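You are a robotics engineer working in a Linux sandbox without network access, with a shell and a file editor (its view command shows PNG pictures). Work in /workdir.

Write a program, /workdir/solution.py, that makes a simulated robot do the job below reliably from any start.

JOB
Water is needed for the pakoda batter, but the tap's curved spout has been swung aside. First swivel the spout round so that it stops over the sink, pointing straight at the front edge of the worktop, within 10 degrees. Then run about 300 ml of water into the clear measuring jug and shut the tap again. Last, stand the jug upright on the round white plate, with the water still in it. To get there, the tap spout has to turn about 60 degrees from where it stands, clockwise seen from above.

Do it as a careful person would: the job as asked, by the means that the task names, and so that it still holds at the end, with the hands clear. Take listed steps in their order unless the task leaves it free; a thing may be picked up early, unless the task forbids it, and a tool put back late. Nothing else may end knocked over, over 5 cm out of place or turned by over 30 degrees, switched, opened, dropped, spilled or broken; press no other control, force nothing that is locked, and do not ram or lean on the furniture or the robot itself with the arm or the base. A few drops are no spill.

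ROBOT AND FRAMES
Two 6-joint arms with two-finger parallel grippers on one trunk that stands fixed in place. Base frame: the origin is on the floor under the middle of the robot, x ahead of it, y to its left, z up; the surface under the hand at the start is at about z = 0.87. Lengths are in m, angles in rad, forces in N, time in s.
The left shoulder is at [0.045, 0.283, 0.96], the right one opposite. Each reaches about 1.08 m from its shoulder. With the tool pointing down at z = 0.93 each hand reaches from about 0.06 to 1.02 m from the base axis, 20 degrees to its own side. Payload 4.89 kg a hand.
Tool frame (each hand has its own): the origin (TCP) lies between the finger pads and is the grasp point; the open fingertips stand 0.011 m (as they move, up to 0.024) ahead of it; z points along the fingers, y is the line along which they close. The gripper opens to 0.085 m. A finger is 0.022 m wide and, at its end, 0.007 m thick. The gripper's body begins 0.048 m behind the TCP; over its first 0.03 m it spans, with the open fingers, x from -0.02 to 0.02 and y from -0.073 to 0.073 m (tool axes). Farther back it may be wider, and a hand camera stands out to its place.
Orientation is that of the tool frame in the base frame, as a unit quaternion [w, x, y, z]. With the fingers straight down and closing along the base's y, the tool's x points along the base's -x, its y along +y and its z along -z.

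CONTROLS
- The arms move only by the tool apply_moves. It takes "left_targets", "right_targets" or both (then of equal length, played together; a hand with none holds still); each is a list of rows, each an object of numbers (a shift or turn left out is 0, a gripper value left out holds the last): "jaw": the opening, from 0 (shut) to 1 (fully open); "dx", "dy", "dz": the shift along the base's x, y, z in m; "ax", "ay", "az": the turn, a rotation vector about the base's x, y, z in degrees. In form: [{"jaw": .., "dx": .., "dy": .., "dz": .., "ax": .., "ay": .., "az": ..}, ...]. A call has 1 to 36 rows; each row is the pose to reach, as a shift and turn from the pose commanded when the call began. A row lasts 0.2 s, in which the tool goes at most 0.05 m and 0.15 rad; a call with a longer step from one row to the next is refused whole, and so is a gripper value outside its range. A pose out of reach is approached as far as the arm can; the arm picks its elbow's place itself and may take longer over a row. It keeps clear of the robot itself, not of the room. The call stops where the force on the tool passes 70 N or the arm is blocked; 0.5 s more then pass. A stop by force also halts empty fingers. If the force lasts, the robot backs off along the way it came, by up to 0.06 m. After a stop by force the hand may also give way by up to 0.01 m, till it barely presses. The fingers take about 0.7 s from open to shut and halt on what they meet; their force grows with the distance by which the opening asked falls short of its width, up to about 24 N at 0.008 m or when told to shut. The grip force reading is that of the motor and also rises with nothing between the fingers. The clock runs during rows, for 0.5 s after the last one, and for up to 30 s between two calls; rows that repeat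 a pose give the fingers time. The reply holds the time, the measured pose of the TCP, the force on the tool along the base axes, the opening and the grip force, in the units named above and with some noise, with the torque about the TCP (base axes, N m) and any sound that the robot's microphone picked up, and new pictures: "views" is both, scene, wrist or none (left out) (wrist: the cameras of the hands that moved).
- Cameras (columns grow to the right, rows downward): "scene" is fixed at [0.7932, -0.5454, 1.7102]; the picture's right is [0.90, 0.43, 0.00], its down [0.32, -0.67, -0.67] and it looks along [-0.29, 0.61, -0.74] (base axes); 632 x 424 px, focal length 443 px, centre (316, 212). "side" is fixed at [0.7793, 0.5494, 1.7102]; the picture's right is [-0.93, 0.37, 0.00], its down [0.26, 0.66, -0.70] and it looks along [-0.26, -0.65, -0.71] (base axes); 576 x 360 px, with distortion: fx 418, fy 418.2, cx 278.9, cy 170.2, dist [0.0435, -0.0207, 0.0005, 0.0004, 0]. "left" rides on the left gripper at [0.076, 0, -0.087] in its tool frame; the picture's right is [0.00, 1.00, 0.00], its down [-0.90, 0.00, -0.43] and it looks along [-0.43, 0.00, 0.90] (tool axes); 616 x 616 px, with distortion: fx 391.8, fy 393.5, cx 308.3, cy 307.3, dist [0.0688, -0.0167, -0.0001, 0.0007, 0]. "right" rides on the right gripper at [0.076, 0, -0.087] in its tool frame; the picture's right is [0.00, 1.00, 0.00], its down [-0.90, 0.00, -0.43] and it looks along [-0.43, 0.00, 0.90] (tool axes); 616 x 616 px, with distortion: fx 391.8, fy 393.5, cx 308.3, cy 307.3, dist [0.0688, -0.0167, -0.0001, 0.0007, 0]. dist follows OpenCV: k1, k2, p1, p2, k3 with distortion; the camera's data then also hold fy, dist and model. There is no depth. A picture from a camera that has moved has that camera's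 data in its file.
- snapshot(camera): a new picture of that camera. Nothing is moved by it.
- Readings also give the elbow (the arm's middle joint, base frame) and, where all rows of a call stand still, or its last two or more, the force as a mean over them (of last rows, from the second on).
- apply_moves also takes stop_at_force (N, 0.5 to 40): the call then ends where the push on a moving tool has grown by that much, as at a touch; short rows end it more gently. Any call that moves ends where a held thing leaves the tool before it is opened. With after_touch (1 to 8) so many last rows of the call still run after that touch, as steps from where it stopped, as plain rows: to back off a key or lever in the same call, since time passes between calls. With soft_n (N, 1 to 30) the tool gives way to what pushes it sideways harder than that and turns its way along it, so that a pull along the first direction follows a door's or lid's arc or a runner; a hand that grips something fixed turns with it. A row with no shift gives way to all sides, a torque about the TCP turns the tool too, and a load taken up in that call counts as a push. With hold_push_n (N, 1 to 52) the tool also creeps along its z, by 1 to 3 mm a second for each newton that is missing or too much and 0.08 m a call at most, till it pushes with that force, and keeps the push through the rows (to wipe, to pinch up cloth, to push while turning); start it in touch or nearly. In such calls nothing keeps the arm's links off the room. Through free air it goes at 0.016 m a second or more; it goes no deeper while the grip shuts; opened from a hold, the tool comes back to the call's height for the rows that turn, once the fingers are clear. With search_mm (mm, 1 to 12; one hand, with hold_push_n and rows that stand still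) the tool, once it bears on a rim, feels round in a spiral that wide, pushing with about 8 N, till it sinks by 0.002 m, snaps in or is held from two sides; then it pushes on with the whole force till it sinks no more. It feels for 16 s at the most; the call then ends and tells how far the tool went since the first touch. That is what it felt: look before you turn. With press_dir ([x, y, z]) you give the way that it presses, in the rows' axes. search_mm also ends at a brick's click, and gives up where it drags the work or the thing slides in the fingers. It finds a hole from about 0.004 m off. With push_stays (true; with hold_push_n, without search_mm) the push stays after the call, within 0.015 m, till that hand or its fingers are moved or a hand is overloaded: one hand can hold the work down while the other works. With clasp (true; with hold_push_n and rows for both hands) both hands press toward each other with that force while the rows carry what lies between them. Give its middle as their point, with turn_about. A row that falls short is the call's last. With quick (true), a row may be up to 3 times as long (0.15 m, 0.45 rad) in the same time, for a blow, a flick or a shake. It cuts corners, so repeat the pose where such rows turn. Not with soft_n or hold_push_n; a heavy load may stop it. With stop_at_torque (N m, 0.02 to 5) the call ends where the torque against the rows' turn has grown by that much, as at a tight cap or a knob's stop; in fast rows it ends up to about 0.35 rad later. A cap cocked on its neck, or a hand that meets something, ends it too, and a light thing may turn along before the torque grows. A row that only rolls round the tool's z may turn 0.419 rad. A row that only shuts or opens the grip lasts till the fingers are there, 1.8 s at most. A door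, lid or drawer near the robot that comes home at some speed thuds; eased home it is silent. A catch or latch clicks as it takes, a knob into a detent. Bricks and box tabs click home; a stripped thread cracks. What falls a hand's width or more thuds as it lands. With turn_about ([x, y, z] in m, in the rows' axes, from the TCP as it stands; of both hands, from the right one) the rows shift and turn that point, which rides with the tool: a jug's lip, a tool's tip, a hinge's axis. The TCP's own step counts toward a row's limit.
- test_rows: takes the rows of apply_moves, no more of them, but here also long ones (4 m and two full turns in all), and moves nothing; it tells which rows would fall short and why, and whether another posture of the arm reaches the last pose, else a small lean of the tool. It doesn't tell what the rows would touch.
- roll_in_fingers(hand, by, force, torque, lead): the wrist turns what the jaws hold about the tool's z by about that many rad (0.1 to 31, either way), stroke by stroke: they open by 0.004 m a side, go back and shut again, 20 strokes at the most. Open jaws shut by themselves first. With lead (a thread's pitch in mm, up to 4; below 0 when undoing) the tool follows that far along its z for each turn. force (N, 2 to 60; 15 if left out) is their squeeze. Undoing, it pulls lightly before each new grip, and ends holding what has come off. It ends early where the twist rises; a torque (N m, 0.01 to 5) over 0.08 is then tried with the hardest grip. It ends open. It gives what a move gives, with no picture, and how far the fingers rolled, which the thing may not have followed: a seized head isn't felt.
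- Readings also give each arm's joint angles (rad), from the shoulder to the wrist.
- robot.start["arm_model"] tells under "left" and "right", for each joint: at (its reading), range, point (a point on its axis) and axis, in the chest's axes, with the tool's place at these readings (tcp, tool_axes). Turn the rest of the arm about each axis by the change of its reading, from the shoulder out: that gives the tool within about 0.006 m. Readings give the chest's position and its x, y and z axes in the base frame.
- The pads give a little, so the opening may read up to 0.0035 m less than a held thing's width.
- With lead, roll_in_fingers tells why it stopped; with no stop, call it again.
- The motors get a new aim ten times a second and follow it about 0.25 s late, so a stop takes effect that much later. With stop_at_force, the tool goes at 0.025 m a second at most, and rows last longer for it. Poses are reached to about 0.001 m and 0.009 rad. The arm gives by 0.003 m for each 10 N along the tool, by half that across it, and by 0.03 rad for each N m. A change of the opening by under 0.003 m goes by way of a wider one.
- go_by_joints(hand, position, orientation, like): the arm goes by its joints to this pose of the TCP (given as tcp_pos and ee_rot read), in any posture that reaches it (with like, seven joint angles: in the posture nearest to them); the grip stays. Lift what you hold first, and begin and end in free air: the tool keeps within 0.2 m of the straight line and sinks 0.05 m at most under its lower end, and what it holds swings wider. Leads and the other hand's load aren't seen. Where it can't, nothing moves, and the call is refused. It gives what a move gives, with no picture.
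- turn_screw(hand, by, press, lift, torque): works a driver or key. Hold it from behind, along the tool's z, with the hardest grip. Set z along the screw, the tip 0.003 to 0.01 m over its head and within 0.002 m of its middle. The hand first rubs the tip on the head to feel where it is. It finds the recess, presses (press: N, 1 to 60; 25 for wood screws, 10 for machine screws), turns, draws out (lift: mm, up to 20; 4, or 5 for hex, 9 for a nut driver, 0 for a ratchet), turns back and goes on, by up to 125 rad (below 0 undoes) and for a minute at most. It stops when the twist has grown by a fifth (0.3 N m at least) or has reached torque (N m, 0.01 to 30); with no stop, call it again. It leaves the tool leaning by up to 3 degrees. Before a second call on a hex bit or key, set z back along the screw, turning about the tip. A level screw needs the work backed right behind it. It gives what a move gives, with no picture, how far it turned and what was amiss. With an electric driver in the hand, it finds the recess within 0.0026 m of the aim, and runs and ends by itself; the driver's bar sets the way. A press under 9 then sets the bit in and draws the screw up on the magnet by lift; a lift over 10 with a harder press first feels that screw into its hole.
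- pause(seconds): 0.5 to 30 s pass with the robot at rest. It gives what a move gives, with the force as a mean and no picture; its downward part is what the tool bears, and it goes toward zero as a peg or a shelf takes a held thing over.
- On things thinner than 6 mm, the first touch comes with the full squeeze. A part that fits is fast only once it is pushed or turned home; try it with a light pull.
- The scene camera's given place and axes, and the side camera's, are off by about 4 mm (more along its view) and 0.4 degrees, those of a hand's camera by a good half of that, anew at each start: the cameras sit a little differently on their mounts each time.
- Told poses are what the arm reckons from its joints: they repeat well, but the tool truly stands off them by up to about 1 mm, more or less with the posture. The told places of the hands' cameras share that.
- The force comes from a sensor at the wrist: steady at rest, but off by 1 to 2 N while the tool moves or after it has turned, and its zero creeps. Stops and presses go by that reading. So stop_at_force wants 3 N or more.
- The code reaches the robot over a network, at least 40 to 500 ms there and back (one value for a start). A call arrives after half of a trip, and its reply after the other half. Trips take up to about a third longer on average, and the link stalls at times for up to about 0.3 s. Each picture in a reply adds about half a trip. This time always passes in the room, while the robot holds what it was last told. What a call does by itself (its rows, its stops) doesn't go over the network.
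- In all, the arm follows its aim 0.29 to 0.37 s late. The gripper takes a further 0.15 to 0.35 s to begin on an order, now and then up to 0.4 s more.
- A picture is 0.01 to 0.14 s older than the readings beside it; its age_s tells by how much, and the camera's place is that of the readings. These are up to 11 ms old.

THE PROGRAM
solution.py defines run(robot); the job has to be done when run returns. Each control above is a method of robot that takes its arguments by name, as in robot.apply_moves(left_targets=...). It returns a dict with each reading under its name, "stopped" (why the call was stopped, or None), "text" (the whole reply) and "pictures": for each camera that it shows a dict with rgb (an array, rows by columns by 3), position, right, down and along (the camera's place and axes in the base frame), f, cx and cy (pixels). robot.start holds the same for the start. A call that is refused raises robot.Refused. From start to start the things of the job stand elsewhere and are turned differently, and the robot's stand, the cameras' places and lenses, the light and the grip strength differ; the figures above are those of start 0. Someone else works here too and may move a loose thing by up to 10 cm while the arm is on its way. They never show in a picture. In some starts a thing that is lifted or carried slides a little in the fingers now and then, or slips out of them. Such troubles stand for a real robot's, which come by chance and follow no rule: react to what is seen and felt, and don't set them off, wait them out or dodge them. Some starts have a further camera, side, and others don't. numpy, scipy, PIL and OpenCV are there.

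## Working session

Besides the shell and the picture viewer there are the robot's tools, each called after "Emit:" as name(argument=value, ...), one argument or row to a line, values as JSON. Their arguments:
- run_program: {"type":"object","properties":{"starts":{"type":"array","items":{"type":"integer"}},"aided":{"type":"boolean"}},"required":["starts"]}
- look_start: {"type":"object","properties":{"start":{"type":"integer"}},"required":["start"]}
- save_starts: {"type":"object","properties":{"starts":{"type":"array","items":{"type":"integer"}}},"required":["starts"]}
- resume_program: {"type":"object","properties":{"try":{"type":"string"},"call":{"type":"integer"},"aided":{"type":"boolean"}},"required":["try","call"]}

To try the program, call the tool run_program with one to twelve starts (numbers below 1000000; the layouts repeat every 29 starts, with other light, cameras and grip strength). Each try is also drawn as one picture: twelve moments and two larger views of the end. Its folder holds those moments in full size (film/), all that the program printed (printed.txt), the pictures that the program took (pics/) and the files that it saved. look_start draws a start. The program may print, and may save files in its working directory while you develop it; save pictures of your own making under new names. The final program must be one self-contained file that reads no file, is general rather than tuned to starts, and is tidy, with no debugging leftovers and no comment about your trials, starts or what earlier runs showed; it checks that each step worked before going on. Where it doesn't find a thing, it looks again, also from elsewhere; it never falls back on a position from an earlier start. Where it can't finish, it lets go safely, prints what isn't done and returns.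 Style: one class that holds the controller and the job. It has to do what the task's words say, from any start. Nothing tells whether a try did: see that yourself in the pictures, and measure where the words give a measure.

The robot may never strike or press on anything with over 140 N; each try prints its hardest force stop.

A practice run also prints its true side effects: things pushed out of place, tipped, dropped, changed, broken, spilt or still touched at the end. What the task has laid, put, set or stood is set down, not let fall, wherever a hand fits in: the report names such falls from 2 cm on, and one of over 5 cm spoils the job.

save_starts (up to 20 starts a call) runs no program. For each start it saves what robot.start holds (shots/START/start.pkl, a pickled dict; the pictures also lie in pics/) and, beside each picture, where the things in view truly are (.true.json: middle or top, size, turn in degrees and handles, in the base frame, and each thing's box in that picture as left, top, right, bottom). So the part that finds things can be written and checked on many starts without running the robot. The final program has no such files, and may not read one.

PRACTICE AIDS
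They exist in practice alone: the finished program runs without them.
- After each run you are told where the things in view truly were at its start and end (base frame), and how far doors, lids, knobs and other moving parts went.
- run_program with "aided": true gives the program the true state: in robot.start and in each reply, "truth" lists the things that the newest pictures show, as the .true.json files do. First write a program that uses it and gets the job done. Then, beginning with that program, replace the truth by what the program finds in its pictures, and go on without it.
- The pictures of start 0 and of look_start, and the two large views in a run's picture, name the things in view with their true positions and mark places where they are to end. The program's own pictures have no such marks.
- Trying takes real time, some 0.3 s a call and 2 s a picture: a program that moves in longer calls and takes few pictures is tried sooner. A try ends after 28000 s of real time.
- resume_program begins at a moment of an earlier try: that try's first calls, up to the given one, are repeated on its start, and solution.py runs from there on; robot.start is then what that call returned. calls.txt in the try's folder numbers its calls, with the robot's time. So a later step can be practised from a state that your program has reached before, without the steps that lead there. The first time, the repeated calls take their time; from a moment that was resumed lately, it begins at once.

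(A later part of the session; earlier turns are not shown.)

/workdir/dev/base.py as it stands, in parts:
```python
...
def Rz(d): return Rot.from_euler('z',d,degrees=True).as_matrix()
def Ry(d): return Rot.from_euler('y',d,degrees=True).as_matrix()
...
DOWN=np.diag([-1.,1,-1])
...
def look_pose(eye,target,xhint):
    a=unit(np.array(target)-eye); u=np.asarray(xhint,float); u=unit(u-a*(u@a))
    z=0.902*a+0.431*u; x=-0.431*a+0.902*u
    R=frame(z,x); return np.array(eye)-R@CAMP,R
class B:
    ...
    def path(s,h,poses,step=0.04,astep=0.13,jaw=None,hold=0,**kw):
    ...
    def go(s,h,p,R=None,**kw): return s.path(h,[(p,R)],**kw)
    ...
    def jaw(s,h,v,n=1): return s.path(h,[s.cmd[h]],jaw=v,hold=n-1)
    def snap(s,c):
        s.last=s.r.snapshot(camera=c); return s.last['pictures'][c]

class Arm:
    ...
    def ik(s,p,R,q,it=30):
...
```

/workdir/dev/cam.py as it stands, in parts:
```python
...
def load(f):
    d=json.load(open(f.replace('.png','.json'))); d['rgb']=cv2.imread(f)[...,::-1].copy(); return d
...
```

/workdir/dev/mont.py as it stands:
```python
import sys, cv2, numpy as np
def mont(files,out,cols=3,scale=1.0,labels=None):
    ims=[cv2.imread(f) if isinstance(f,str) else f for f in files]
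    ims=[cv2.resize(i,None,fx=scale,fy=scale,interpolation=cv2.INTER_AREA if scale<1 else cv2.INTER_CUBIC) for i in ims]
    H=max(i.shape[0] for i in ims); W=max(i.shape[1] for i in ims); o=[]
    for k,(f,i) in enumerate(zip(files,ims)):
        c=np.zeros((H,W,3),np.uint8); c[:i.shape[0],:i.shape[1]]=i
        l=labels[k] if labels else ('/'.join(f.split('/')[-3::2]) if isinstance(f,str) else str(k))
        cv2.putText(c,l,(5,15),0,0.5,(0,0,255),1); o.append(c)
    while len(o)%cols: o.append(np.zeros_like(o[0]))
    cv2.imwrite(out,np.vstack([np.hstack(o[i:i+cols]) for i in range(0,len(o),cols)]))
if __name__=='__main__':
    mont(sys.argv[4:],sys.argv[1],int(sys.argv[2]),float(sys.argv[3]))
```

View /workdir/v.png

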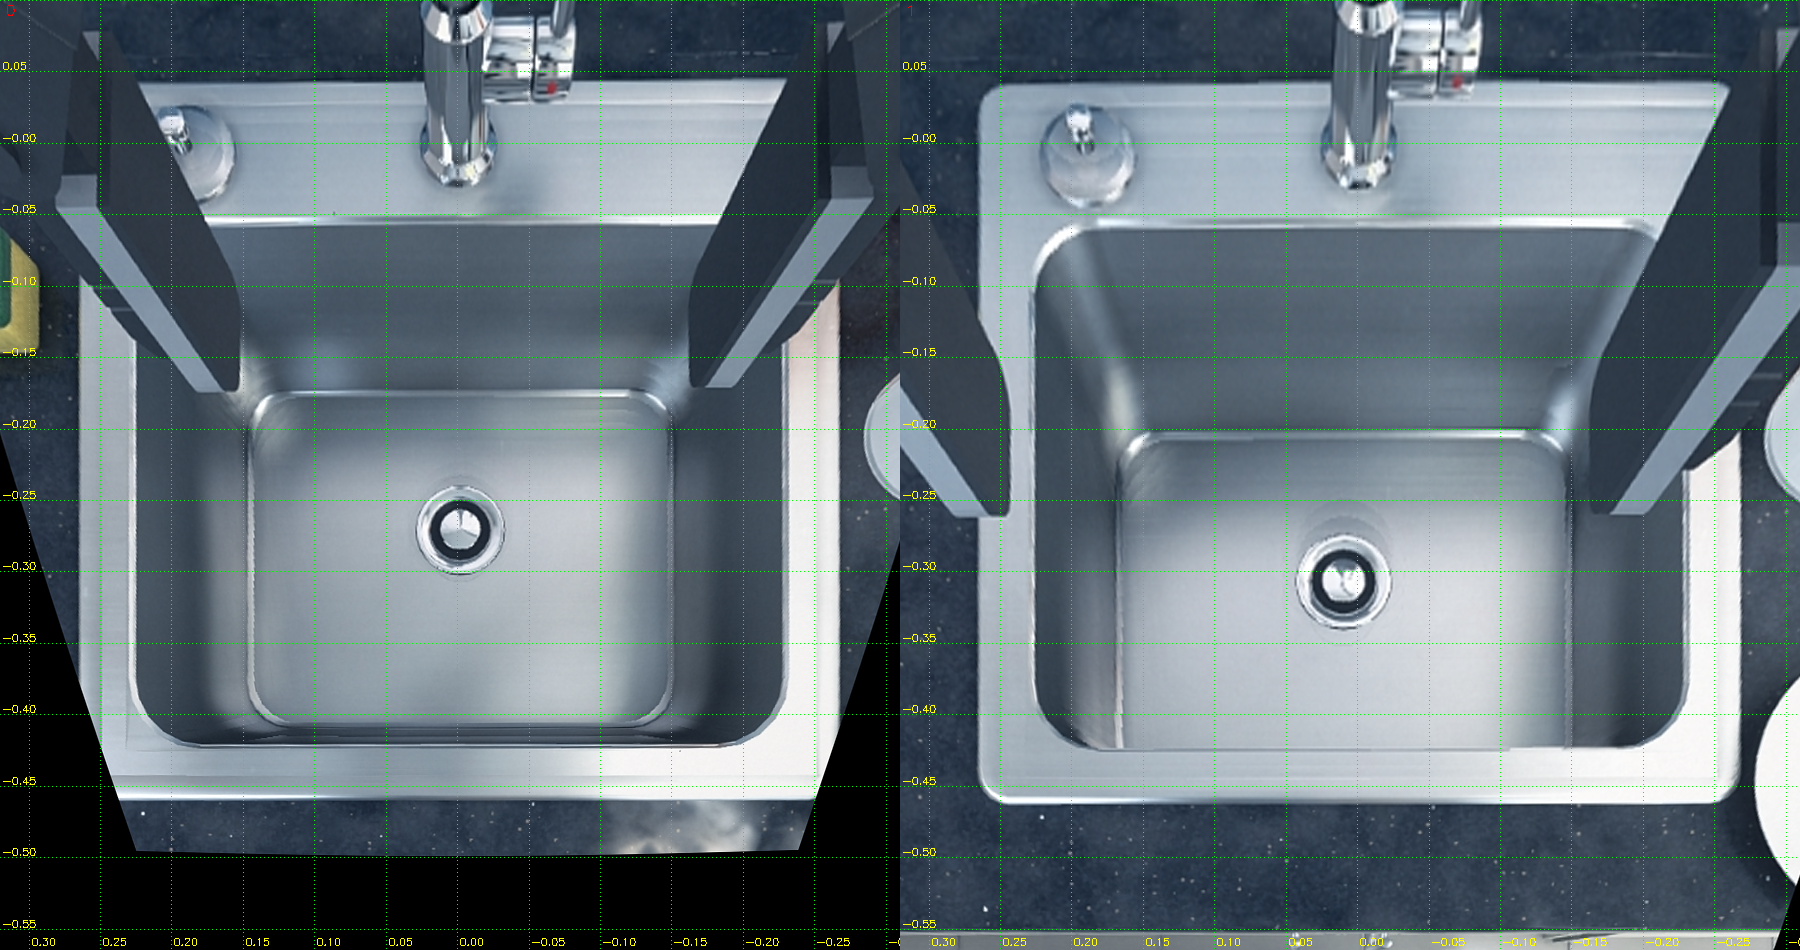

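View /workdir/v2.png

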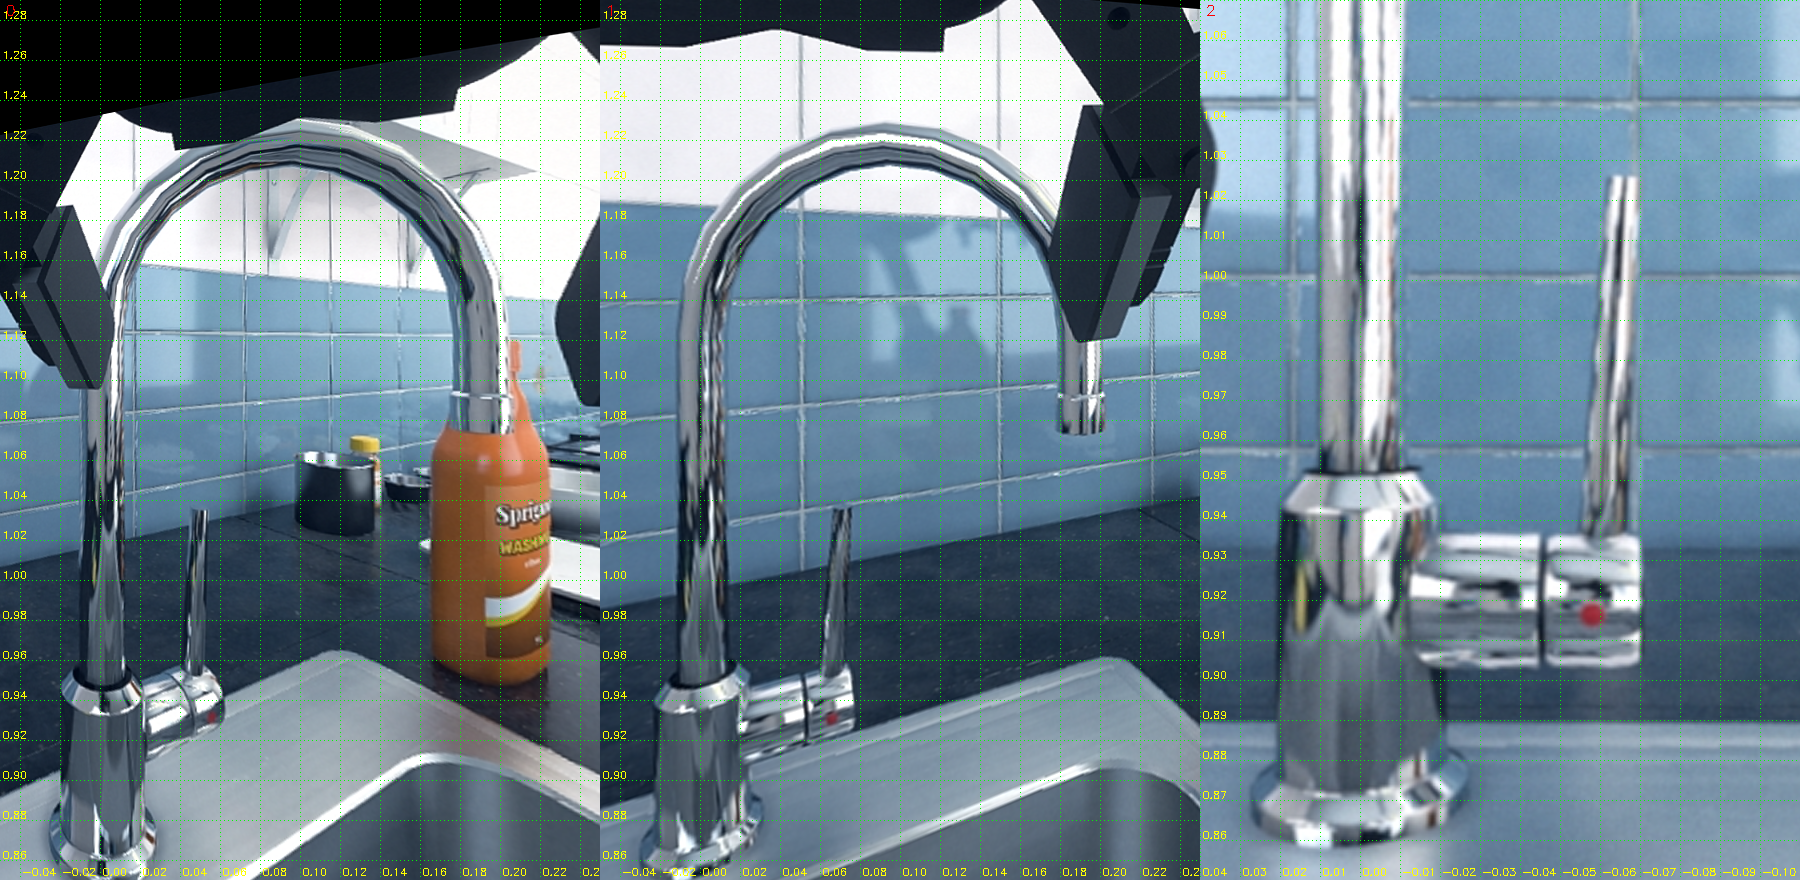

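```bash
cd /workdir; cat >> dev/base.py <<'E'

def aim(yaw,pitch):
    """tool pointing along heading yaw, pitched down; camera below/behind"""
    return Rz(yaw)@Ry(pitch-90)@DOWN
E
cat > /tmp/a.py <<'E'
import sys; sys.path.insert(0,'dev')
from base import *
d=pickle.load(open('shots/0/start.pkl','rb'))
A={h:Arm(d['arm_model'][h],np.array(d['chest position'])) for h in('left','right')}
np.set_printoptions(precision=2,suppress=True,linewidth=200)
print(aim(0,30))
def t(h,p,R):
    q,e=A[h].ik(np.array(p),R,A[h].at,100); return q,e
for P in [(0.96,0.255),(0.86,0.155),(0.96,0.155)]:
  print('lever',P)
  for yaw in (0,15,25,35,45):
    print(yaw,[ '%.2f/%.3f'%(lambda r:(r[0][2],r[1]))(t('right',[P[0],P[1]-0.065,1.005],aim(yaw,p))) for p in (0,10,20,30,40,50)])
print('left jug')
for J in [(0.81,-0.2),(0.85,-0.3),(0.65,-0.1)]:
  print(J)
  for yaw in (-15,-30,-45,-60):
    a=Rz(yaw)[:,0]
    print(yaw,[ '%.2f/%.3f'%(lambda r:(r[0][2],r[1]))(t('left',np.r_[J,1.0]-0.094*a,aim(yaw,p))) for p in (0,15,30,45,60,75,90)])
print(t('left',[0.65,0.27,1.0],aim(-45,45)), t('left',[0.34,-0.05,1.0],aim(-45,45)), t('right',[0.91,0.14,1.0],aim(30,25)))
E
python3 /tmp/a.py
```

```text
[[-0.5   0.    0.87]
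 [ 0.    1.    0.  ]
 [-0.87  0.   -0.5 ]]
lever (0.96, 0.255)
0 ['0.03/0.334', '0.16/0.373', '0.20/0.345', '0.37/0.379', '0.03/0.376', '0.03/0.103']
15 ['0.03/0.200', '0.03/0.047', '0.07/0.035', '0.03/0.044', '0.20/0.317', '0.07/0.406']
25 ['0.39/0.300', '0.03/0.008', '0.03/0.047', '0.03/0.113', '0.29/0.293', '0.03/0.064']
35 ['0.42/0.288', '0.03/0.084', '0.13/0.000', '0.03/0.082', '0.03/0.042', '0.13/0.377']
45 ['0.03/0.053', '0.21/0.185', '0.03/0.033', '0.09/0.148', '0.03/0.043', '0.09/0.380']
lever (0.86, 0.155)
0 ['0.84/0.000', '0.95/0.000', '1.00/0.000', '1.00/0.000', '0.94/0.000', '0.82/0.000']
15 ['1.03/0.000', '1.11/0.000', '1.14/0.000', '1.12/0.000', '1.05/0.000', '0.92/0.000']
25 ['1.09/0.000', '1.16/0.000', '1.19/0.000', '1.16/0.000', '1.08/0.000', '0.95/0.000']
35 ['1.10/0.000', '1.18/0.000', '1.20/0.000', '1.17/0.000', '1.10/0.000', '0.96/0.000']
45 ['1.07/0.000', '1.15/0.000', '1.18/0.000', '1.16/0.000', '1.08/0.000', '0.95/0.000']
lever (0.96, 0.155)
0 ['0.03/0.108', '0.35/0.000', '0.46/0.000', '0.44/0.000', '0.28/0.000', '0.03/0.022']
15 ['0.49/0.000', '0.63/0.000', '0.67/0.000', '0.64/0.000', '0.51/0.000', '0.15/0.000']
25 ['0.57/0.000', '0.70/0.000', '0.73/0.000', '0.69/0.000', '0.57/0.000', '0.27/0.000']
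35 ['0.57/0.000', '0.70/0.000', '0.74/0.000', '0.70/0.000', '0.57/0.000', '0.28/0.000']
45 ['0.47/0.000', '0.64/0.000', '0.69/0.000', '0.66/0.000', '0.53/0.000', '0.19/0.000']
left jug
(0.81, -0.2)
-15 ['1.21/0.000', '1.31/0.000', '1.32/0.000', '1.22/0.000', '1.02/0.000', '0.70/0.000', '0.03/0.121']
-30 ['1.37/0.000', '1.45/0.000', '1.43/0.000', '1.32/0.000', '1.12/0.000', '0.80/0.000', '0.03/0.048']
-45 ['1.39/0.000', '1.47/0.000', '1.46/0.000', '1.34/0.000', '1.13/0.000', '0.81/0.000', '0.03/0.037']
-60 ['1.27/0.000', '1.39/0.000', '1.39/0.000', '1.28/0.000', '1.06/0.000', '0.74/0.000', '0.03/0.097']
(0.85, -0.3)
-15 ['0.63/0.000', '0.81/0.000', '0.82/0.000', '0.68/0.000', '0.25/0.000', '0.03/0.355', '2.37/0.942']
-30 ['0.91/0.000', '1.02/0.000', '1.00/0.000', '0.86/0.000', '0.53/0.000', '0.03/0.289', '2.40/0.940']
-45 ['0.97/0.000', '1.07/0.000', '1.05/0.000', '0.90/0.000', '0.58/0.000', '0.03/0.100', '2.40/0.940']
-60 ['0.84/0.000', '0.99/0.000', '0.98/0.000', '0.83/0.000', '0.48/0.000', '0.03/0.306', '2.39/0.941']
(0.65, -0.1)
-15 ['1.85/0.000', '1.93/0.000', '1.93/0.000', '1.85/0.000', '1.71/0.000', '1.52/0.000', '1.28/0.000']
-30 ['1.99/0.000', '2.05/0.000', '2.03/0.000', '1.94/0.000', '1.78/0.000', '1.57/0.000', '1.32/0.000']
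-45 ['2.02/0.000', '2.09/0.000', '2.07/0.000', '1.96/0.000', '1.80/0.000', '1.58/0.000', '1.32/0.000']
-60 ['1.93/0.000', '2.03/0.000', '2.02/0.000', '1.92/0.000', '1.75/0.000', '1.55/0.000', '1.31/0.000']
(array([-0.23,  0.15,  2.13,  2.77,  0.93, -0.85]), np.float64(2.985937509368497e-06)) (array([0.79, 0.04, 2.34, 3.17, 1.57, 0.  ]), np.float64(3.1193266030741825e-07)) (array([ 0.43,  1.1 ,  0.84,  3.07,  1.49, -0.04]), np.float64(1.2623997080728818e-05))
```

```bash
cd /workdir; cat > dev/e3.py <<'E'
def wrap(a): return (a+180)%360-180
def thing(r,n):
    for t in r['truth']:
        if t['name']==n and 'centre' in t: return t
def jugpose(t):
    h=Rz(t['yaw'])[:,0]; return np.array(t['centre'])*[1,1,0]-0.0135*h+[0,0,0.87],t['yaw']
def run(robot):
    np.set_printoptions(precision=4,suppress=True)
    b=B(robot); UP=np.array([0,0,1.])
    P=np.array(thing(robot.start,'tap spout')['pivot'])*[1,1,0]+[0,0,0.87]
    pl=[t for t in robot.start['truth'] if t['name']=='side plate' and 'top' in t][0]['top']
    def log(tag,h):
        l=b.last; f=l.get(h+'_mean force',l[h+'_ft_force']); w=l[h+'_gripper_width']; tq=l[h+'_ft_torque']; ff=l[h+'_finger_force']; p=l[h+'_tcp_pos']; tm=l['time_s']
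        r=robot.snapshot(camera='scene'); j=thing(r,'measuring jug')
        if j is None:
            r=robot.snapshot(camera=h); j=thing(r,'measuring jug')
        print(tag,tm,'tcp',p,'F',f,'T',tq,'w',w,ff,'jug',j and (j['centre'],j['yaw'],j['tilt'],j['foot_top_z']),{k:v for k,v in (j or {}).items() if k not in('name','centre','size','yaw','tilt','foot_top_z','handles')})
        return j
    b.go('left',[0.35,0.5,1.25])
    # spout
    tip=lambda a:P+Rz(a)@[-0.19,0,0.24]
    R=aim(40,25)
    b.path('right',[(tip(60)-0.12*R[:,2],R),(tip(60),R)],jaw=0.8)
    b.jaw('right',0.026/0.085)
    for a in range(50,-1,-10):
        b.go('right',tip(a),aim(20+a/3,25),step=0.015); print(a,b.last['right_ft_force'],b.last['right_gripper_width'])
    b.jaw('right',0.8)
    R=b.cmd['right'][1]; b.go('right',tip(0)-0.12*R[:,2])
    b.go('right',[0.45,-0.25,1.2],DOWN)
    j=log('before','right'); J,th=jugpose(j)
    if abs(wrap(th-135))>10:
        flip=abs(wrap(th))>75
        yaw0=wrap(th-180) if flip else wrap(th)
        turn=(135-180-yaw0) if flip else 135-yaw0
        G=lambda J,y,z:(J+Rz(y+180*flip)@[0.0935,0,z],Rz(y)@DOWN)
        p,R=G(J,yaw0,0.23); b.go('right',p,R,jaw=0.6)
        j=log('above','right'); J2,th2=jugpose(j); print('moved',J2-J,th2-th); J=J2; yaw0+=wrap(th2-th); turn-=wrap(th2-th)
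        b.path('right',[G(J,yaw0,0.23),G(J,yaw0,0.11)],step=0.03)
        b.jaw('right',0.0); log('gripped','right')
        b.path('right',[G(J,yaw0,0.14)],step=0.015,hold=3); log('lifted','right')
        S=P+[-0.22,-0.365,0]
        b.path('right',[G(S,yaw0,0.14)]+[G(S,yaw0+turn*k/20,0.14) for k in range(1,21)],hold=3); log('turned','right')
        b.path('right',[G(S,yaw0+turn,0.105)],stop_at_force=4); log('set','right')
        b.jaw('right',0.6); b.path('right',[G(S,yaw0+turn,0.24)])
        b.path('right',[(np.array([0.55,-0.3,1.2]),Rz((yaw0+turn)/2)@DOWN),(np.array([0.4,-0.45,1.2]),DOWN)])
    else: b.go('right',[0.4,-0.45,1.2],DOWN)
    j=log('before left','left'); J,th=jugpose(j)
    PIT=55
    G=lambda J,th,back=0:(J+Rz(th)@[0.0935,0,0.108]-back*aim(th-180,PIT)[:,2],aim(th-180,PIT))
    b.path('left',[G(J,th,0.12)],jaw=0.7)
    j=log('near','left'); J,th=jugpose(j)
    b.path('left',[G(J,th,0.12),G(J,th)],step=0.03); b.snap('left')
    b.jaw('left',0.0,3); log('gripped','left')
    b.path('left',[G(J+0.03*UP,th)],step=0.015,hold=3); log('lifted','left'); b.snap('left')
    U=P+[-0.19,0,0.03]
    b.path('left',[G(U,135)],step=0.03,hold=3); log('under','left')
    b.path('left',[G(U-0.1*UP,135)],step=0.03,hold=3); log('low','left')
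    # lever
    piv=P+[0,-0.065,0.052]; R0=aim(33,22)
    def Lv(a,back=0):
        Q=Ry(-a); return piv+Q@(np.array([0,0,0.085])-(0.010+back)*R0[:,2]),Q@R0
    b.path('right',[(Lv(0,0.25)[0]+0.05*UP,R0),Lv(0,0.1),Lv(0)],jaw=0.5); b.snap('right')
    b.jaw('right',0.0,2); print('lever grip',b.last['right_gripper_width'],b.last['right_ft_force'],b.last['right_tcp_pos'],b.cmd['right'][0])
    def wt(s=0.5):
        r=robot.pause(seconds=s); b.last=r; return -r['left_mean force'][2]/9.81*1000
    w0=wt(2); print('w0',w0)
    w=0
    for a in (3,6,9,12,15):
        b.path('right',[Lv(a)])
        for k in range(2):
            w=wt()-w0; print(a,b.last['time_s'],round(w),b.last['right_mean force'],b.last['left_ft_torque'],b.last['text'].split('chest axes')[1][60:])
        r=robot.snapshot(camera='right'); t=thing(r,'tap lever'); print('   lever',t and t['now'])
        if w>200: break
    b.snap('left')
    while w<250 and b.last['time_s']<400:
        w=wt()-w0; print(a,b.last['time_s'],round(w))
    b.path('right',[Lv(a/2),Lv(-1)]); print('shut',b.last['right_ft_force'])
    for k in range(3): w=wt(1)-w0; print(b.last['time_s'],round(w))
    log('filled','left'); b.snap('left')
    b.jaw('right',0.5); b.path('right',[Lv(0,0.1),(Lv(0,0.25)[0]+0.05*UP,R0),(np.array([0.4,-0.5,1.2]),DOWN)])
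    b.path('left',[G(U+0.02*UP,135)],step=0.02,hold=3); log('up','left')
    T=np.array(pl)
    b.path('left',[G(T+0.04*UP,120)],step=0.025,hold=3); log('over plate','left'); b.snap('left')
    b.path('left',[G(T-0.005*UP,120)],stop_at_force=5); log('set','left')
    b.jaw('left',0.7); b.path('left',[G(T,120,0.12)]); log('end','left')
E
cat dev/base.py dev/e3.py > solution.py
```

```text
(no output)
```

Emit:
run_program(
  starts=[0],
  aided=true,
)

```text
start 0: the program crashed; ended at 88 s after 66 calls; force stops 0; side effects: jug tipped; jug is still touched; sink unit sink tap lever is still touched; picture: runs/005_start0/film.png
truly, at the start (base frame, m): tap spout middle [0.871, 0.138, 1.142], turned to 60.0 degrees (shut 0.0, open 60.0); measuring jug middle [0.7, -0.144, 0.942], turned -113.0 degrees; side plate top [0.459, -0.161, 0.876], turned 0.0 degrees; side plate middle [0.459, -0.161, 0.88], turned 0.0 degrees
truly, at the end (base frame, m): tap spout middle [0.832, 0.205, 1.142], turned to 0.5 degrees (shut 0.0, open 60.0); measuring jug middle [0.686, 0.236, 0.823], turned 133.0 degrees; side plate top [0.459, -0.161, 0.876], turned 0.0 degrees; tap lever middle [0.905, 0.146, 0.941], turned to 14.6 degrees (shut 0.0, open 40.0); plug middle [0.904, 0.395, 0.886], turned -90.0 degrees; bottle of washing-up liquid middle [0.89, -0.15, 0.994], turned -90.0 degrees; lid middle [0.89, -0.15, 1.109], turned -90.0 degrees; sponge middle [0.8, 0.55, 0.886]; used bowl middle [0.56, 0.68, 0.904], turned -90.0 degrees
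truly, parts that move: tap spout turns from 0 (shut) to 60 (open) degrees: 60 at the start, 0.5 to 60 on the way, 0.5 at the end; tap lever turns from 0 (shut) to 40 (open) degrees: 0 at the start, 0 to 14.6 on the way, 14.6 at the end; kitchen scale tare button slides from 0 (shut) to 2 (open) mm: -0 at the start, -0 to -0 on the way, -0 at the end; top drawer slides from 0 (shut) to 475 (open) mm: 0 at the start, 0 to 0 on the way, 0 at the end
 -113.0, 13, [0.864, 1.045]) {}
turned 35.9 tcp [0.6237, -0.0936, 1.0105] F [-1.16, -0.92, 0.11] T [0.11, -0.19, 0.03] w 0.0221 24.6 jug ([0.676, -0.146, 0.955], 135.0, 13, [0.864, 1.045]) {}
STOP stopped in row 1 (right hand): the force on the tool changed by as much as was asked; the commanded pose now lies on the row's line, as far along as the tool got
set 38.3 tcp [0.6235, -0.0936, 0.9789] F [0.1, 0.9, 1.0] T [0.0, 0.11, 0.01] w 0.0221 24.1 jug ([0.68, -0.15, 0.943], 135.0, 1, [0.869, 1.018]) {}
before left 44.5 tcp [0.3497, 0.4998, 1.2504] F [0.2, -0.3, 0.3] T [0.05, 0.04, 0.0] w 0.0853 0.2 jug ([0.681, -0.151, 0.942], 135.0, 0, [0.87, 1.015]) {}
near 48.7 tcp [0.5748, -0.0463, 1.0762] F [-0.3, -0.3, 0.9] T [0.12, 0.02, 0.03] w 0.0592 0.1 jug ([0.681, -0.151, 0.942], 135.0, 0, [0.87, 1.015]) {}
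gripped 52.6 tcp [0.6241, -0.0945, 0.9782] F [-0.3, 0.11, 1.57] T [0.09, 0.05, 0.01] w 0.0221 24.0 jug ([0.681, -0.151, 0.942], 135.0, 0, [0.87, 1.015]) {}
lifted 54.6 tcp [0.6238, -0.0943, 1.0084] F [0.15, 0.14, -0.53] T [0.22, 0.2, -0.02] w 0.0221 23.5 jug ([0.681, -0.151, 0.973], 135.0, 0, [0.9, 1.045]) {}
under 58.8 tcp [0.6537, 0.2709, 1.0079] F [-0.17, 0.37, -0.52] T [0.18, 0.12, 0.02] w 0.0221 24.0 jug ([0.71, 0.215, 0.972], 135.0, 0, [0.899, 1.045]) {}
low 61.0 tcp [0.6533, 0.2715, 0.9082] F [0.04, 0.2, -0.33] T [0.19, 0.15, 0.0] w 0.0221 23.9 jug ([0.71, 0.215, 0.872], 135.0, 0, [0.8, 0.945]) {}
lever grip 0.0119 [-0.3, 1.0, 1.3] [0.9018, 0.1352, 1.011] [0.9022 0.135  1.0107]
w0 58.10397553516819
3 73.5 -18 [0.44, 1.81, 1.26] [0.15, 0.18, -0.03] 
3 74.6 -19 [0.22, 1.8, 1.32] [0.15, 0.17, -0.03] 
   lever 2.8
6 76.9 -5 [-0.72, 1.06, 1.29] [0.17, 0.19, -0.03] 
6 78.0 -2 [-0.74, 1.0, 1.3] [0.17, 0.22, -0.05] 
   lever 5.8
9 80.1 17 [0.69, 3.15, 1.31] [0.27, 0.2, 0.01] 
9 81.1 34 [0.55, 3.07, 1.3] [0.26, 0.2, 0.01] 
   lever 8.7
12 83.3 67 [-0.34, 3.73, 1.29] [0.26, 0.26, -0.01] , 1.0]]
12 84.3 89 [-0.63, 3.51, 1.34] [0.27, 0.23, 0.0] , 1.0]]
   lever 11.9
15 86.5 143 [-0.06, 3.37, 1.14] [0.21, 0.2, -0.01] 
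15 87.5 154 [-0.24, 3.35, 1.11] [0.13, 0.19, -0.06] 
   lever 14.6
Traceback (most recent call last):
  File "solution.py", line 160, in run
    while w<250 and b.last['time_s']<400:
                    ~~~~~~^^^^^^^^^^
KeyError: 'time_s'
```

```bash
cd /workdir; head -16 runs/005_start0/printed.txt; ls runs/005_start0/pics/*.png | xargs -n1 basename | tr '\n' ' '; python3 dev/mont.py v.png 3 1 $(ls runs/005_start0/pics/*_left.png | grep -v 000_ | tail -3) $(ls runs/005_start0/pics/*_right.png | grep -v 000_ | sed -n '1p;$p') $(ls runs/005_start0/pics/*_scene.png | tail -1)
```

```text
50 [0.3, -2.5, 1.5] 0.0265
40 [0.2, -3.1, 1.1] 0.0265
30 [0.3, -2.9, 1.2] 0.0269
20 [0.3, -3.0, 1.5] 0.0265
10 [0.1, -2.6, 1.6] 0.0265
0 [0.4, -2.5, 1.2] 0.0265
before 21.4 tcp [0.4495, -0.2502, 1.2006] F [-0.3, -0.2, 0.0] T [0.02, -0.04, 0.0] w 0.068 0.1 jug ([0.7, -0.144, 0.942], -113.0, 0, [0.87, 1.015]) {}
above 24.2 tcp [0.6692, -0.2177, 1.0999] F [1.0, 0.5, -0.4] T [-0.06, 0.23, -0.04] w 0.0513 0.1 jug ([0.7, -0.144, 0.942], -113.0, 0, [0.87, 1.015]) {}
moved [0. 0. 0.] 0.0
gripped 28.2 tcp [0.6687, -0.2179, 0.9799] F [1.1, 0.85, 0.17] T [-0.1, 0.25, -0.04] w 0.0221 23.4 jug ([0.7, -0.144, 0.942], -113.0, 0, [0.87, 1.015]) {}
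lifted 30.2 tcp [0.6687, -0.2181, 1.0099] F [0.65, 0.7, -2.03] T [-0.19, 0.26, -0.05] w 0.0221 23.5 jug ([0.698, -0.15, 0.955], -113.0, 13, [0.864, 1.045]) {}
turned 35.9 tcp [0.6237, -0.0936, 1.0105] F [-1.16, -0.92, 0.11] T [0.11, -0.19, 0.03] w 0.0221 24.6 jug ([0.676, -0.146, 0.955], 135.0, 13, [0.864, 1.045]) {}
STOP stopped in row 1 (right hand): the force on the tool changed by as much as was asked; the commanded pose now lies on the row's line, as far along as the tool got
set 38.3 tcp [0.6235, -0.0936, 0.9789] F [0.1, 0.9, 1.0] T [0.0, 0.11, 0.01] w 0.0221 24.1 jug ([0.68, -0.15, 0.943], 135.0, 1, [0.869, 1.018]) {}
before left 44.5 tcp [0.3497, 0.4998, 1.2504] F [0.2, -0.3, 0.3] T [0.05, 0.04, 0.0] w 0.0853 0.2 jug ([0.681, -0.151, 0.942], 135.0, 0, [0.87, 1.015]) {}
near 48.7 tcp [0.5748, -0.0463, 1.0762] F [-0.3, -0.3, 0.9] T [0.12, 0.02, 0.03] w 0.0592 0.1 jug ([0.681, -0.151, 0.942], 135.0, 0, [0.87, 1.015]) {}
000_left.png 000_right.png 000_scene.png 000_side.png 016_scene.png 018_scene.png 021_scene.png 023_scene.png 026_scene.png 028_scene.png 033_scene.png 035_scene.png 037_left.png 039_scene.png 041_scene.png 042_left.png 044_scene.png 046_scene.png 049_right.png 056_right.png 061_right.png 065_right.png 070_right.png 074_right.png 075_left.png 
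```

View /workdir/v.png

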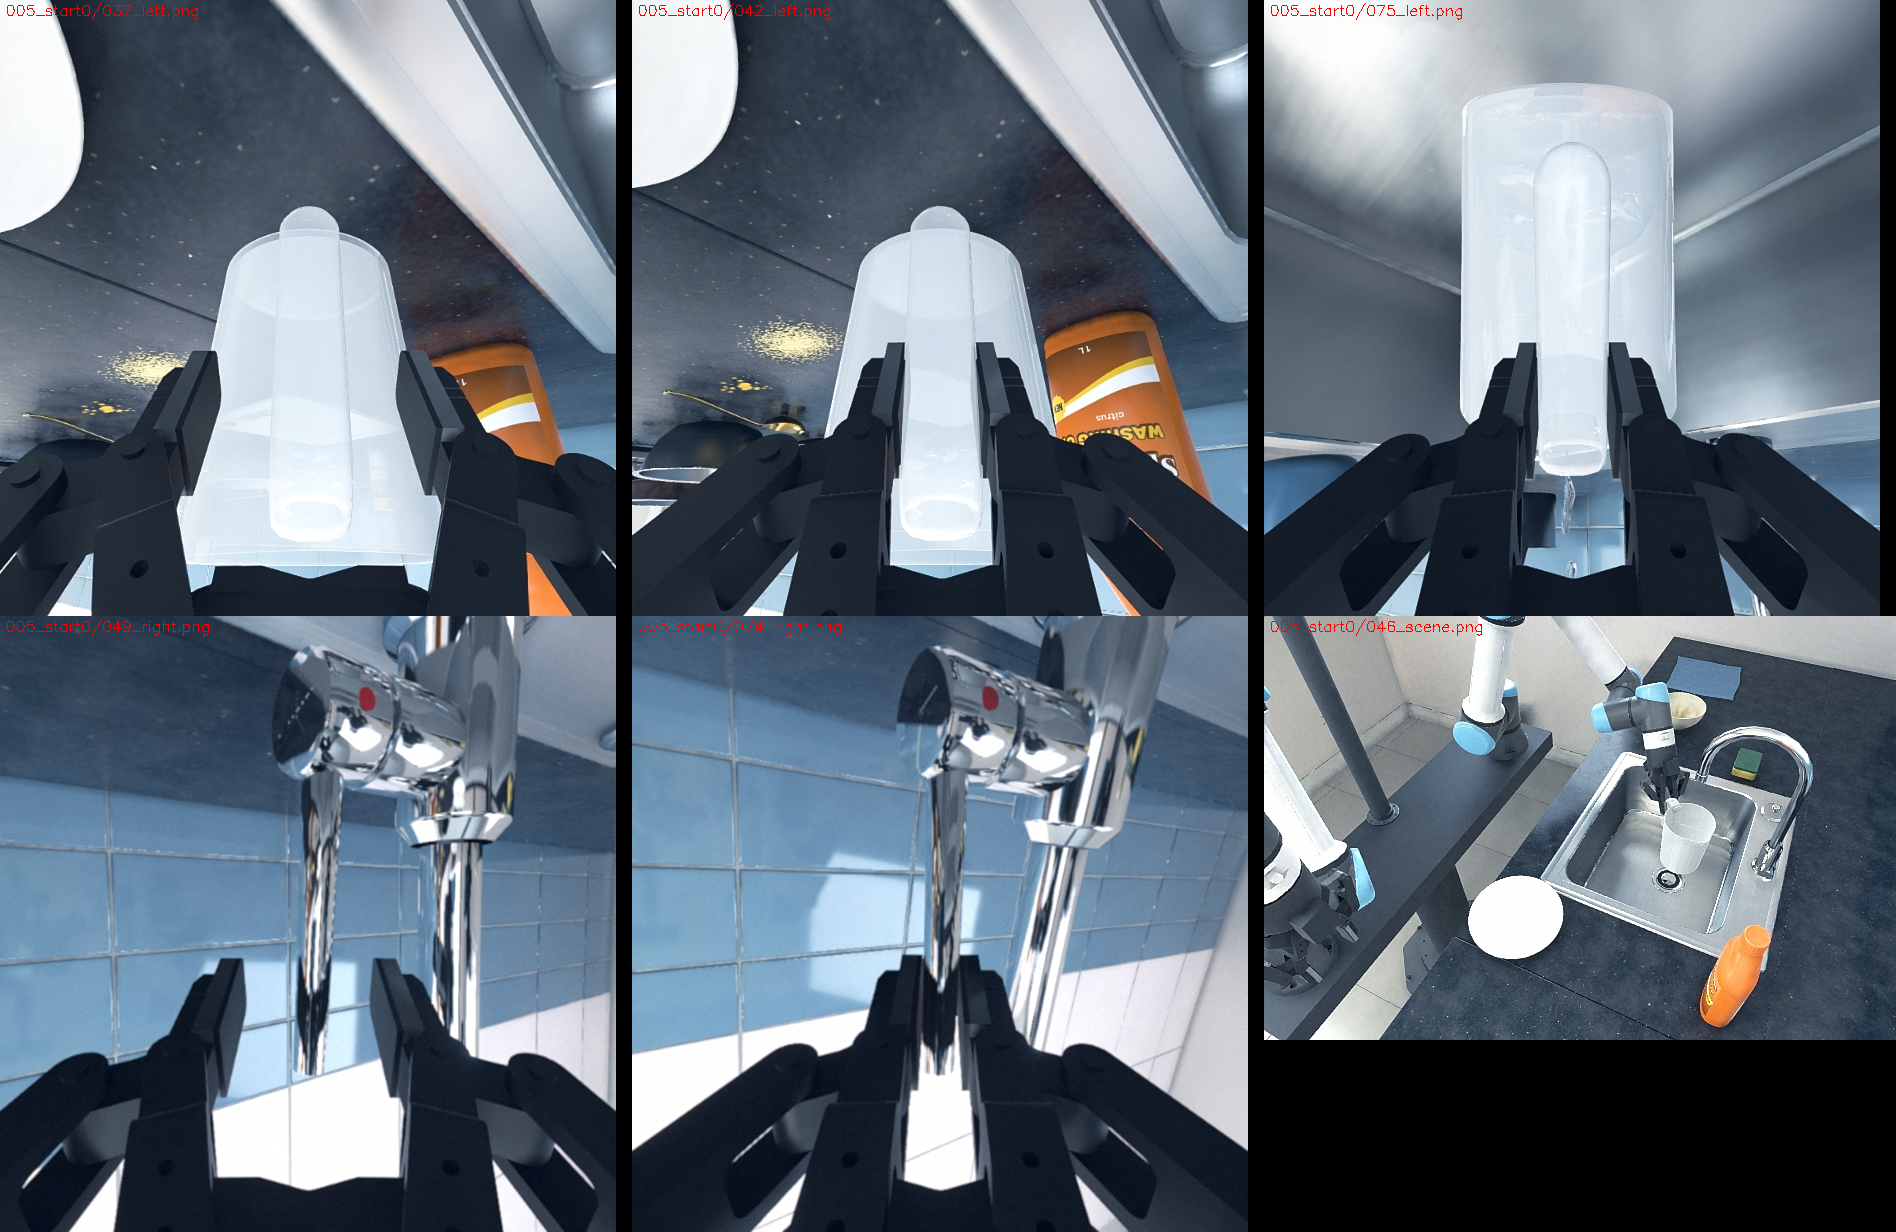

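```bash
cd /workdir; cat > dev/e4.py <<'E'
def wrap(a): return (a+180)%360-180
def thing(r,n):
    for t in r['truth']:
        if t['name']==n and 'centre' in t: return t
def jugpose(t):
    h=Rz(t['yaw'])[:,0]; return np.array(t['centre'])*[1,1,0]-0.0135*h+[0,0,0.87],t['yaw']
def run(robot):
    np.set_printoptions(precision=4,suppress=True)
    import os
    n=int(open('/workdir/dev/count').read()); open('/workdir/dev/count','w').write(str(n+1))
    PIT=[90,70,55][n%3]; print('PIT',PIT)
    b=B(robot); UP=np.array([0,0,1.])
    P=np.array(thing(robot.start,'tap spout')['pivot'])*[1,1,0]+[0,0,0.87]
    pl=[t for t in robot.start['truth'] if t['name']=='side plate' and 'top' in t][0]['top']
    def log(tag,h):
        l=b.last; f=l.get(h+'_mean force',l[h+'_ft_force']); w=l[h+'_gripper_width']; tq=l[h+'_ft_torque']; ff=l[h+'_finger_force']; p=l[h+'_tcp_pos']; tm=l['time_s']
        r=robot.snapshot(camera=h); j=thing(r,'measuring jug')
        if j is None:
            r=robot.snapshot(camera='scene'); j=thing(r,'measuring jug')
        print(tag,tm,'tcp',p,'F',f,'T',tq,'w',w,ff,'jug',j and (j['centre'],j['yaw'],j['tilt'],j['foot_top_z']),{k:v for k,v in (j or {}).items() if k not in('name','centre','size','yaw','tilt','foot_top_z','handles')})
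        return j
    b.go('left',[0.35,0.5,1.25])
    tip=lambda a:P+Rz(a)@[-0.19,0,0.24]
    R=aim(40,25)
    b.path('right',[(tip(60)-0.12*R[:,2],R),(tip(60),R)],jaw=0.8)
    b.jaw('right',0.026/0.085)
    b.path('right',[(tip(a),aim(20+a/3,25)) for a in range(55,-1,-5)])
    b.jaw('right',0.8)
    R=b.cmd['right'][1]; b.go('right',tip(0)-0.12*R[:,2])
    b.go('right',[0.4,-0.5,1.2],DOWN)
    j=log('before left','left'); J,th=jugpose(j)
    gam=170
    def G(J,g,back=0):
        R=Rz(g)@Ry(4)@aim(90,PIT)
        return J+Rz(g)@[0.057,0,0.145-{90:0.022,70:0.02,55:0.016}[PIT]]+back*UP,R
    b.path('left',[G(J,gam,0.07)],jaw=0.45)
    j=log('near','left'); J,th=jugpose(j)
    b.path('left',[G(J,gam,0.07),G(J,gam)],step=0.02)
    b.jaw('left',0.0,3); log('gripped','left')
    b.path('left',[G(J+0.03*UP,gam)],step=0.015,hold=3); log('lifted','left')
    g2=180
    U=P+[-0.19,0,0.03]+Rz(g2)@[0.02,0,0]
    b.path('left',[G(U+[-0.06,0,0],g2)],step=0.03,hold=3); log('under','left')
    b.path('left',[G(U+[-0.06,0,-0.14],g2),G(U-0.14*UP,g2)],step=0.03,hold=3); log('low','left'); robot.snapshot(camera='scene')
    piv=P+[0,-0.065,0.052]; R0=aim(33,22)
    def Lv(a,back=0):
        Q=Ry(-a); return piv+Q@(np.array([0,0,0.085])-(0.010+back)*R0[:,2]),Q@R0
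    b.path('right',[(Lv(0,0.25)[0]+0.05*UP,R0),Lv(0,0.1),Lv(0)],jaw=0.5)
    b.jaw('right',0.0,2); print('lever grip',b.last['right_gripper_width'],b.last['right_ft_force'],b.last['right_tcp_pos'],b.cmd['right'][0])
    def wt(s=0.5):
        r=robot.pause(seconds=s); b.last=r; return -r['left_mean force'][2]/9.81*1000
    print([round(wt()) for k in range(6)])
    w0=wt(1); print('w0',w0)
    w=0; a=[20,15,25][n%3]
    b.path('right',[Lv(a)]); t0=b.last['time_s']
    while w<250 and b.last['time_s']<t0+20:
        w=wt()-w0; print(a,round(b.last['time_s']-t0,1),round(w),b.last['left_ft_torque'])
    print(b.last['text'].split('chest axes')[1])
    b.path('right',[Lv(a/2),Lv(-1)]); print('shut',b.last['right_ft_force'],b.last['time_s']-t0)
    for k in range(3): w=wt(1)-w0; print(b.last['time_s'],round(w))
    log('filled','left'); robot.snapshot(camera='scene')
    b.jaw('right',0.5); b.path('right',[Lv(0,0.1),(Lv(0,0.25)[0]+0.05*UP,R0),(np.array([0.4,-0.5,1.2]),DOWN)])
    b.path('left',[G(U+[-0.06,0,-0.14],g2),G(U+[-0.06,0,0.02],g2)],step=0.02,hold=3); log('up','left')
    T=np.array(pl)
    b.path('left',[G(T+0.04*UP,g2)],step=0.025,hold=3); log('over plate','left')
    b.path('left',[G(T-0.005*UP,g2)],stop_at_force=6); log('set','left')
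    b.jaw('left',0.45); b.path('left',[G(T,g2,0.12)]); log('end','left')
    b.path('left',[(T+[0,0.2,0.3],None)])
    p,R=look_pose(T+[-0.05,-0.25,0.16],T+[0,0,0.05],[0,0,-1]); b.go('right',p,R); b.snap('right')
E
echo 0 > dev/count; cat dev/base.py dev/e4.py > solution.py
```

```text
(no output)
```

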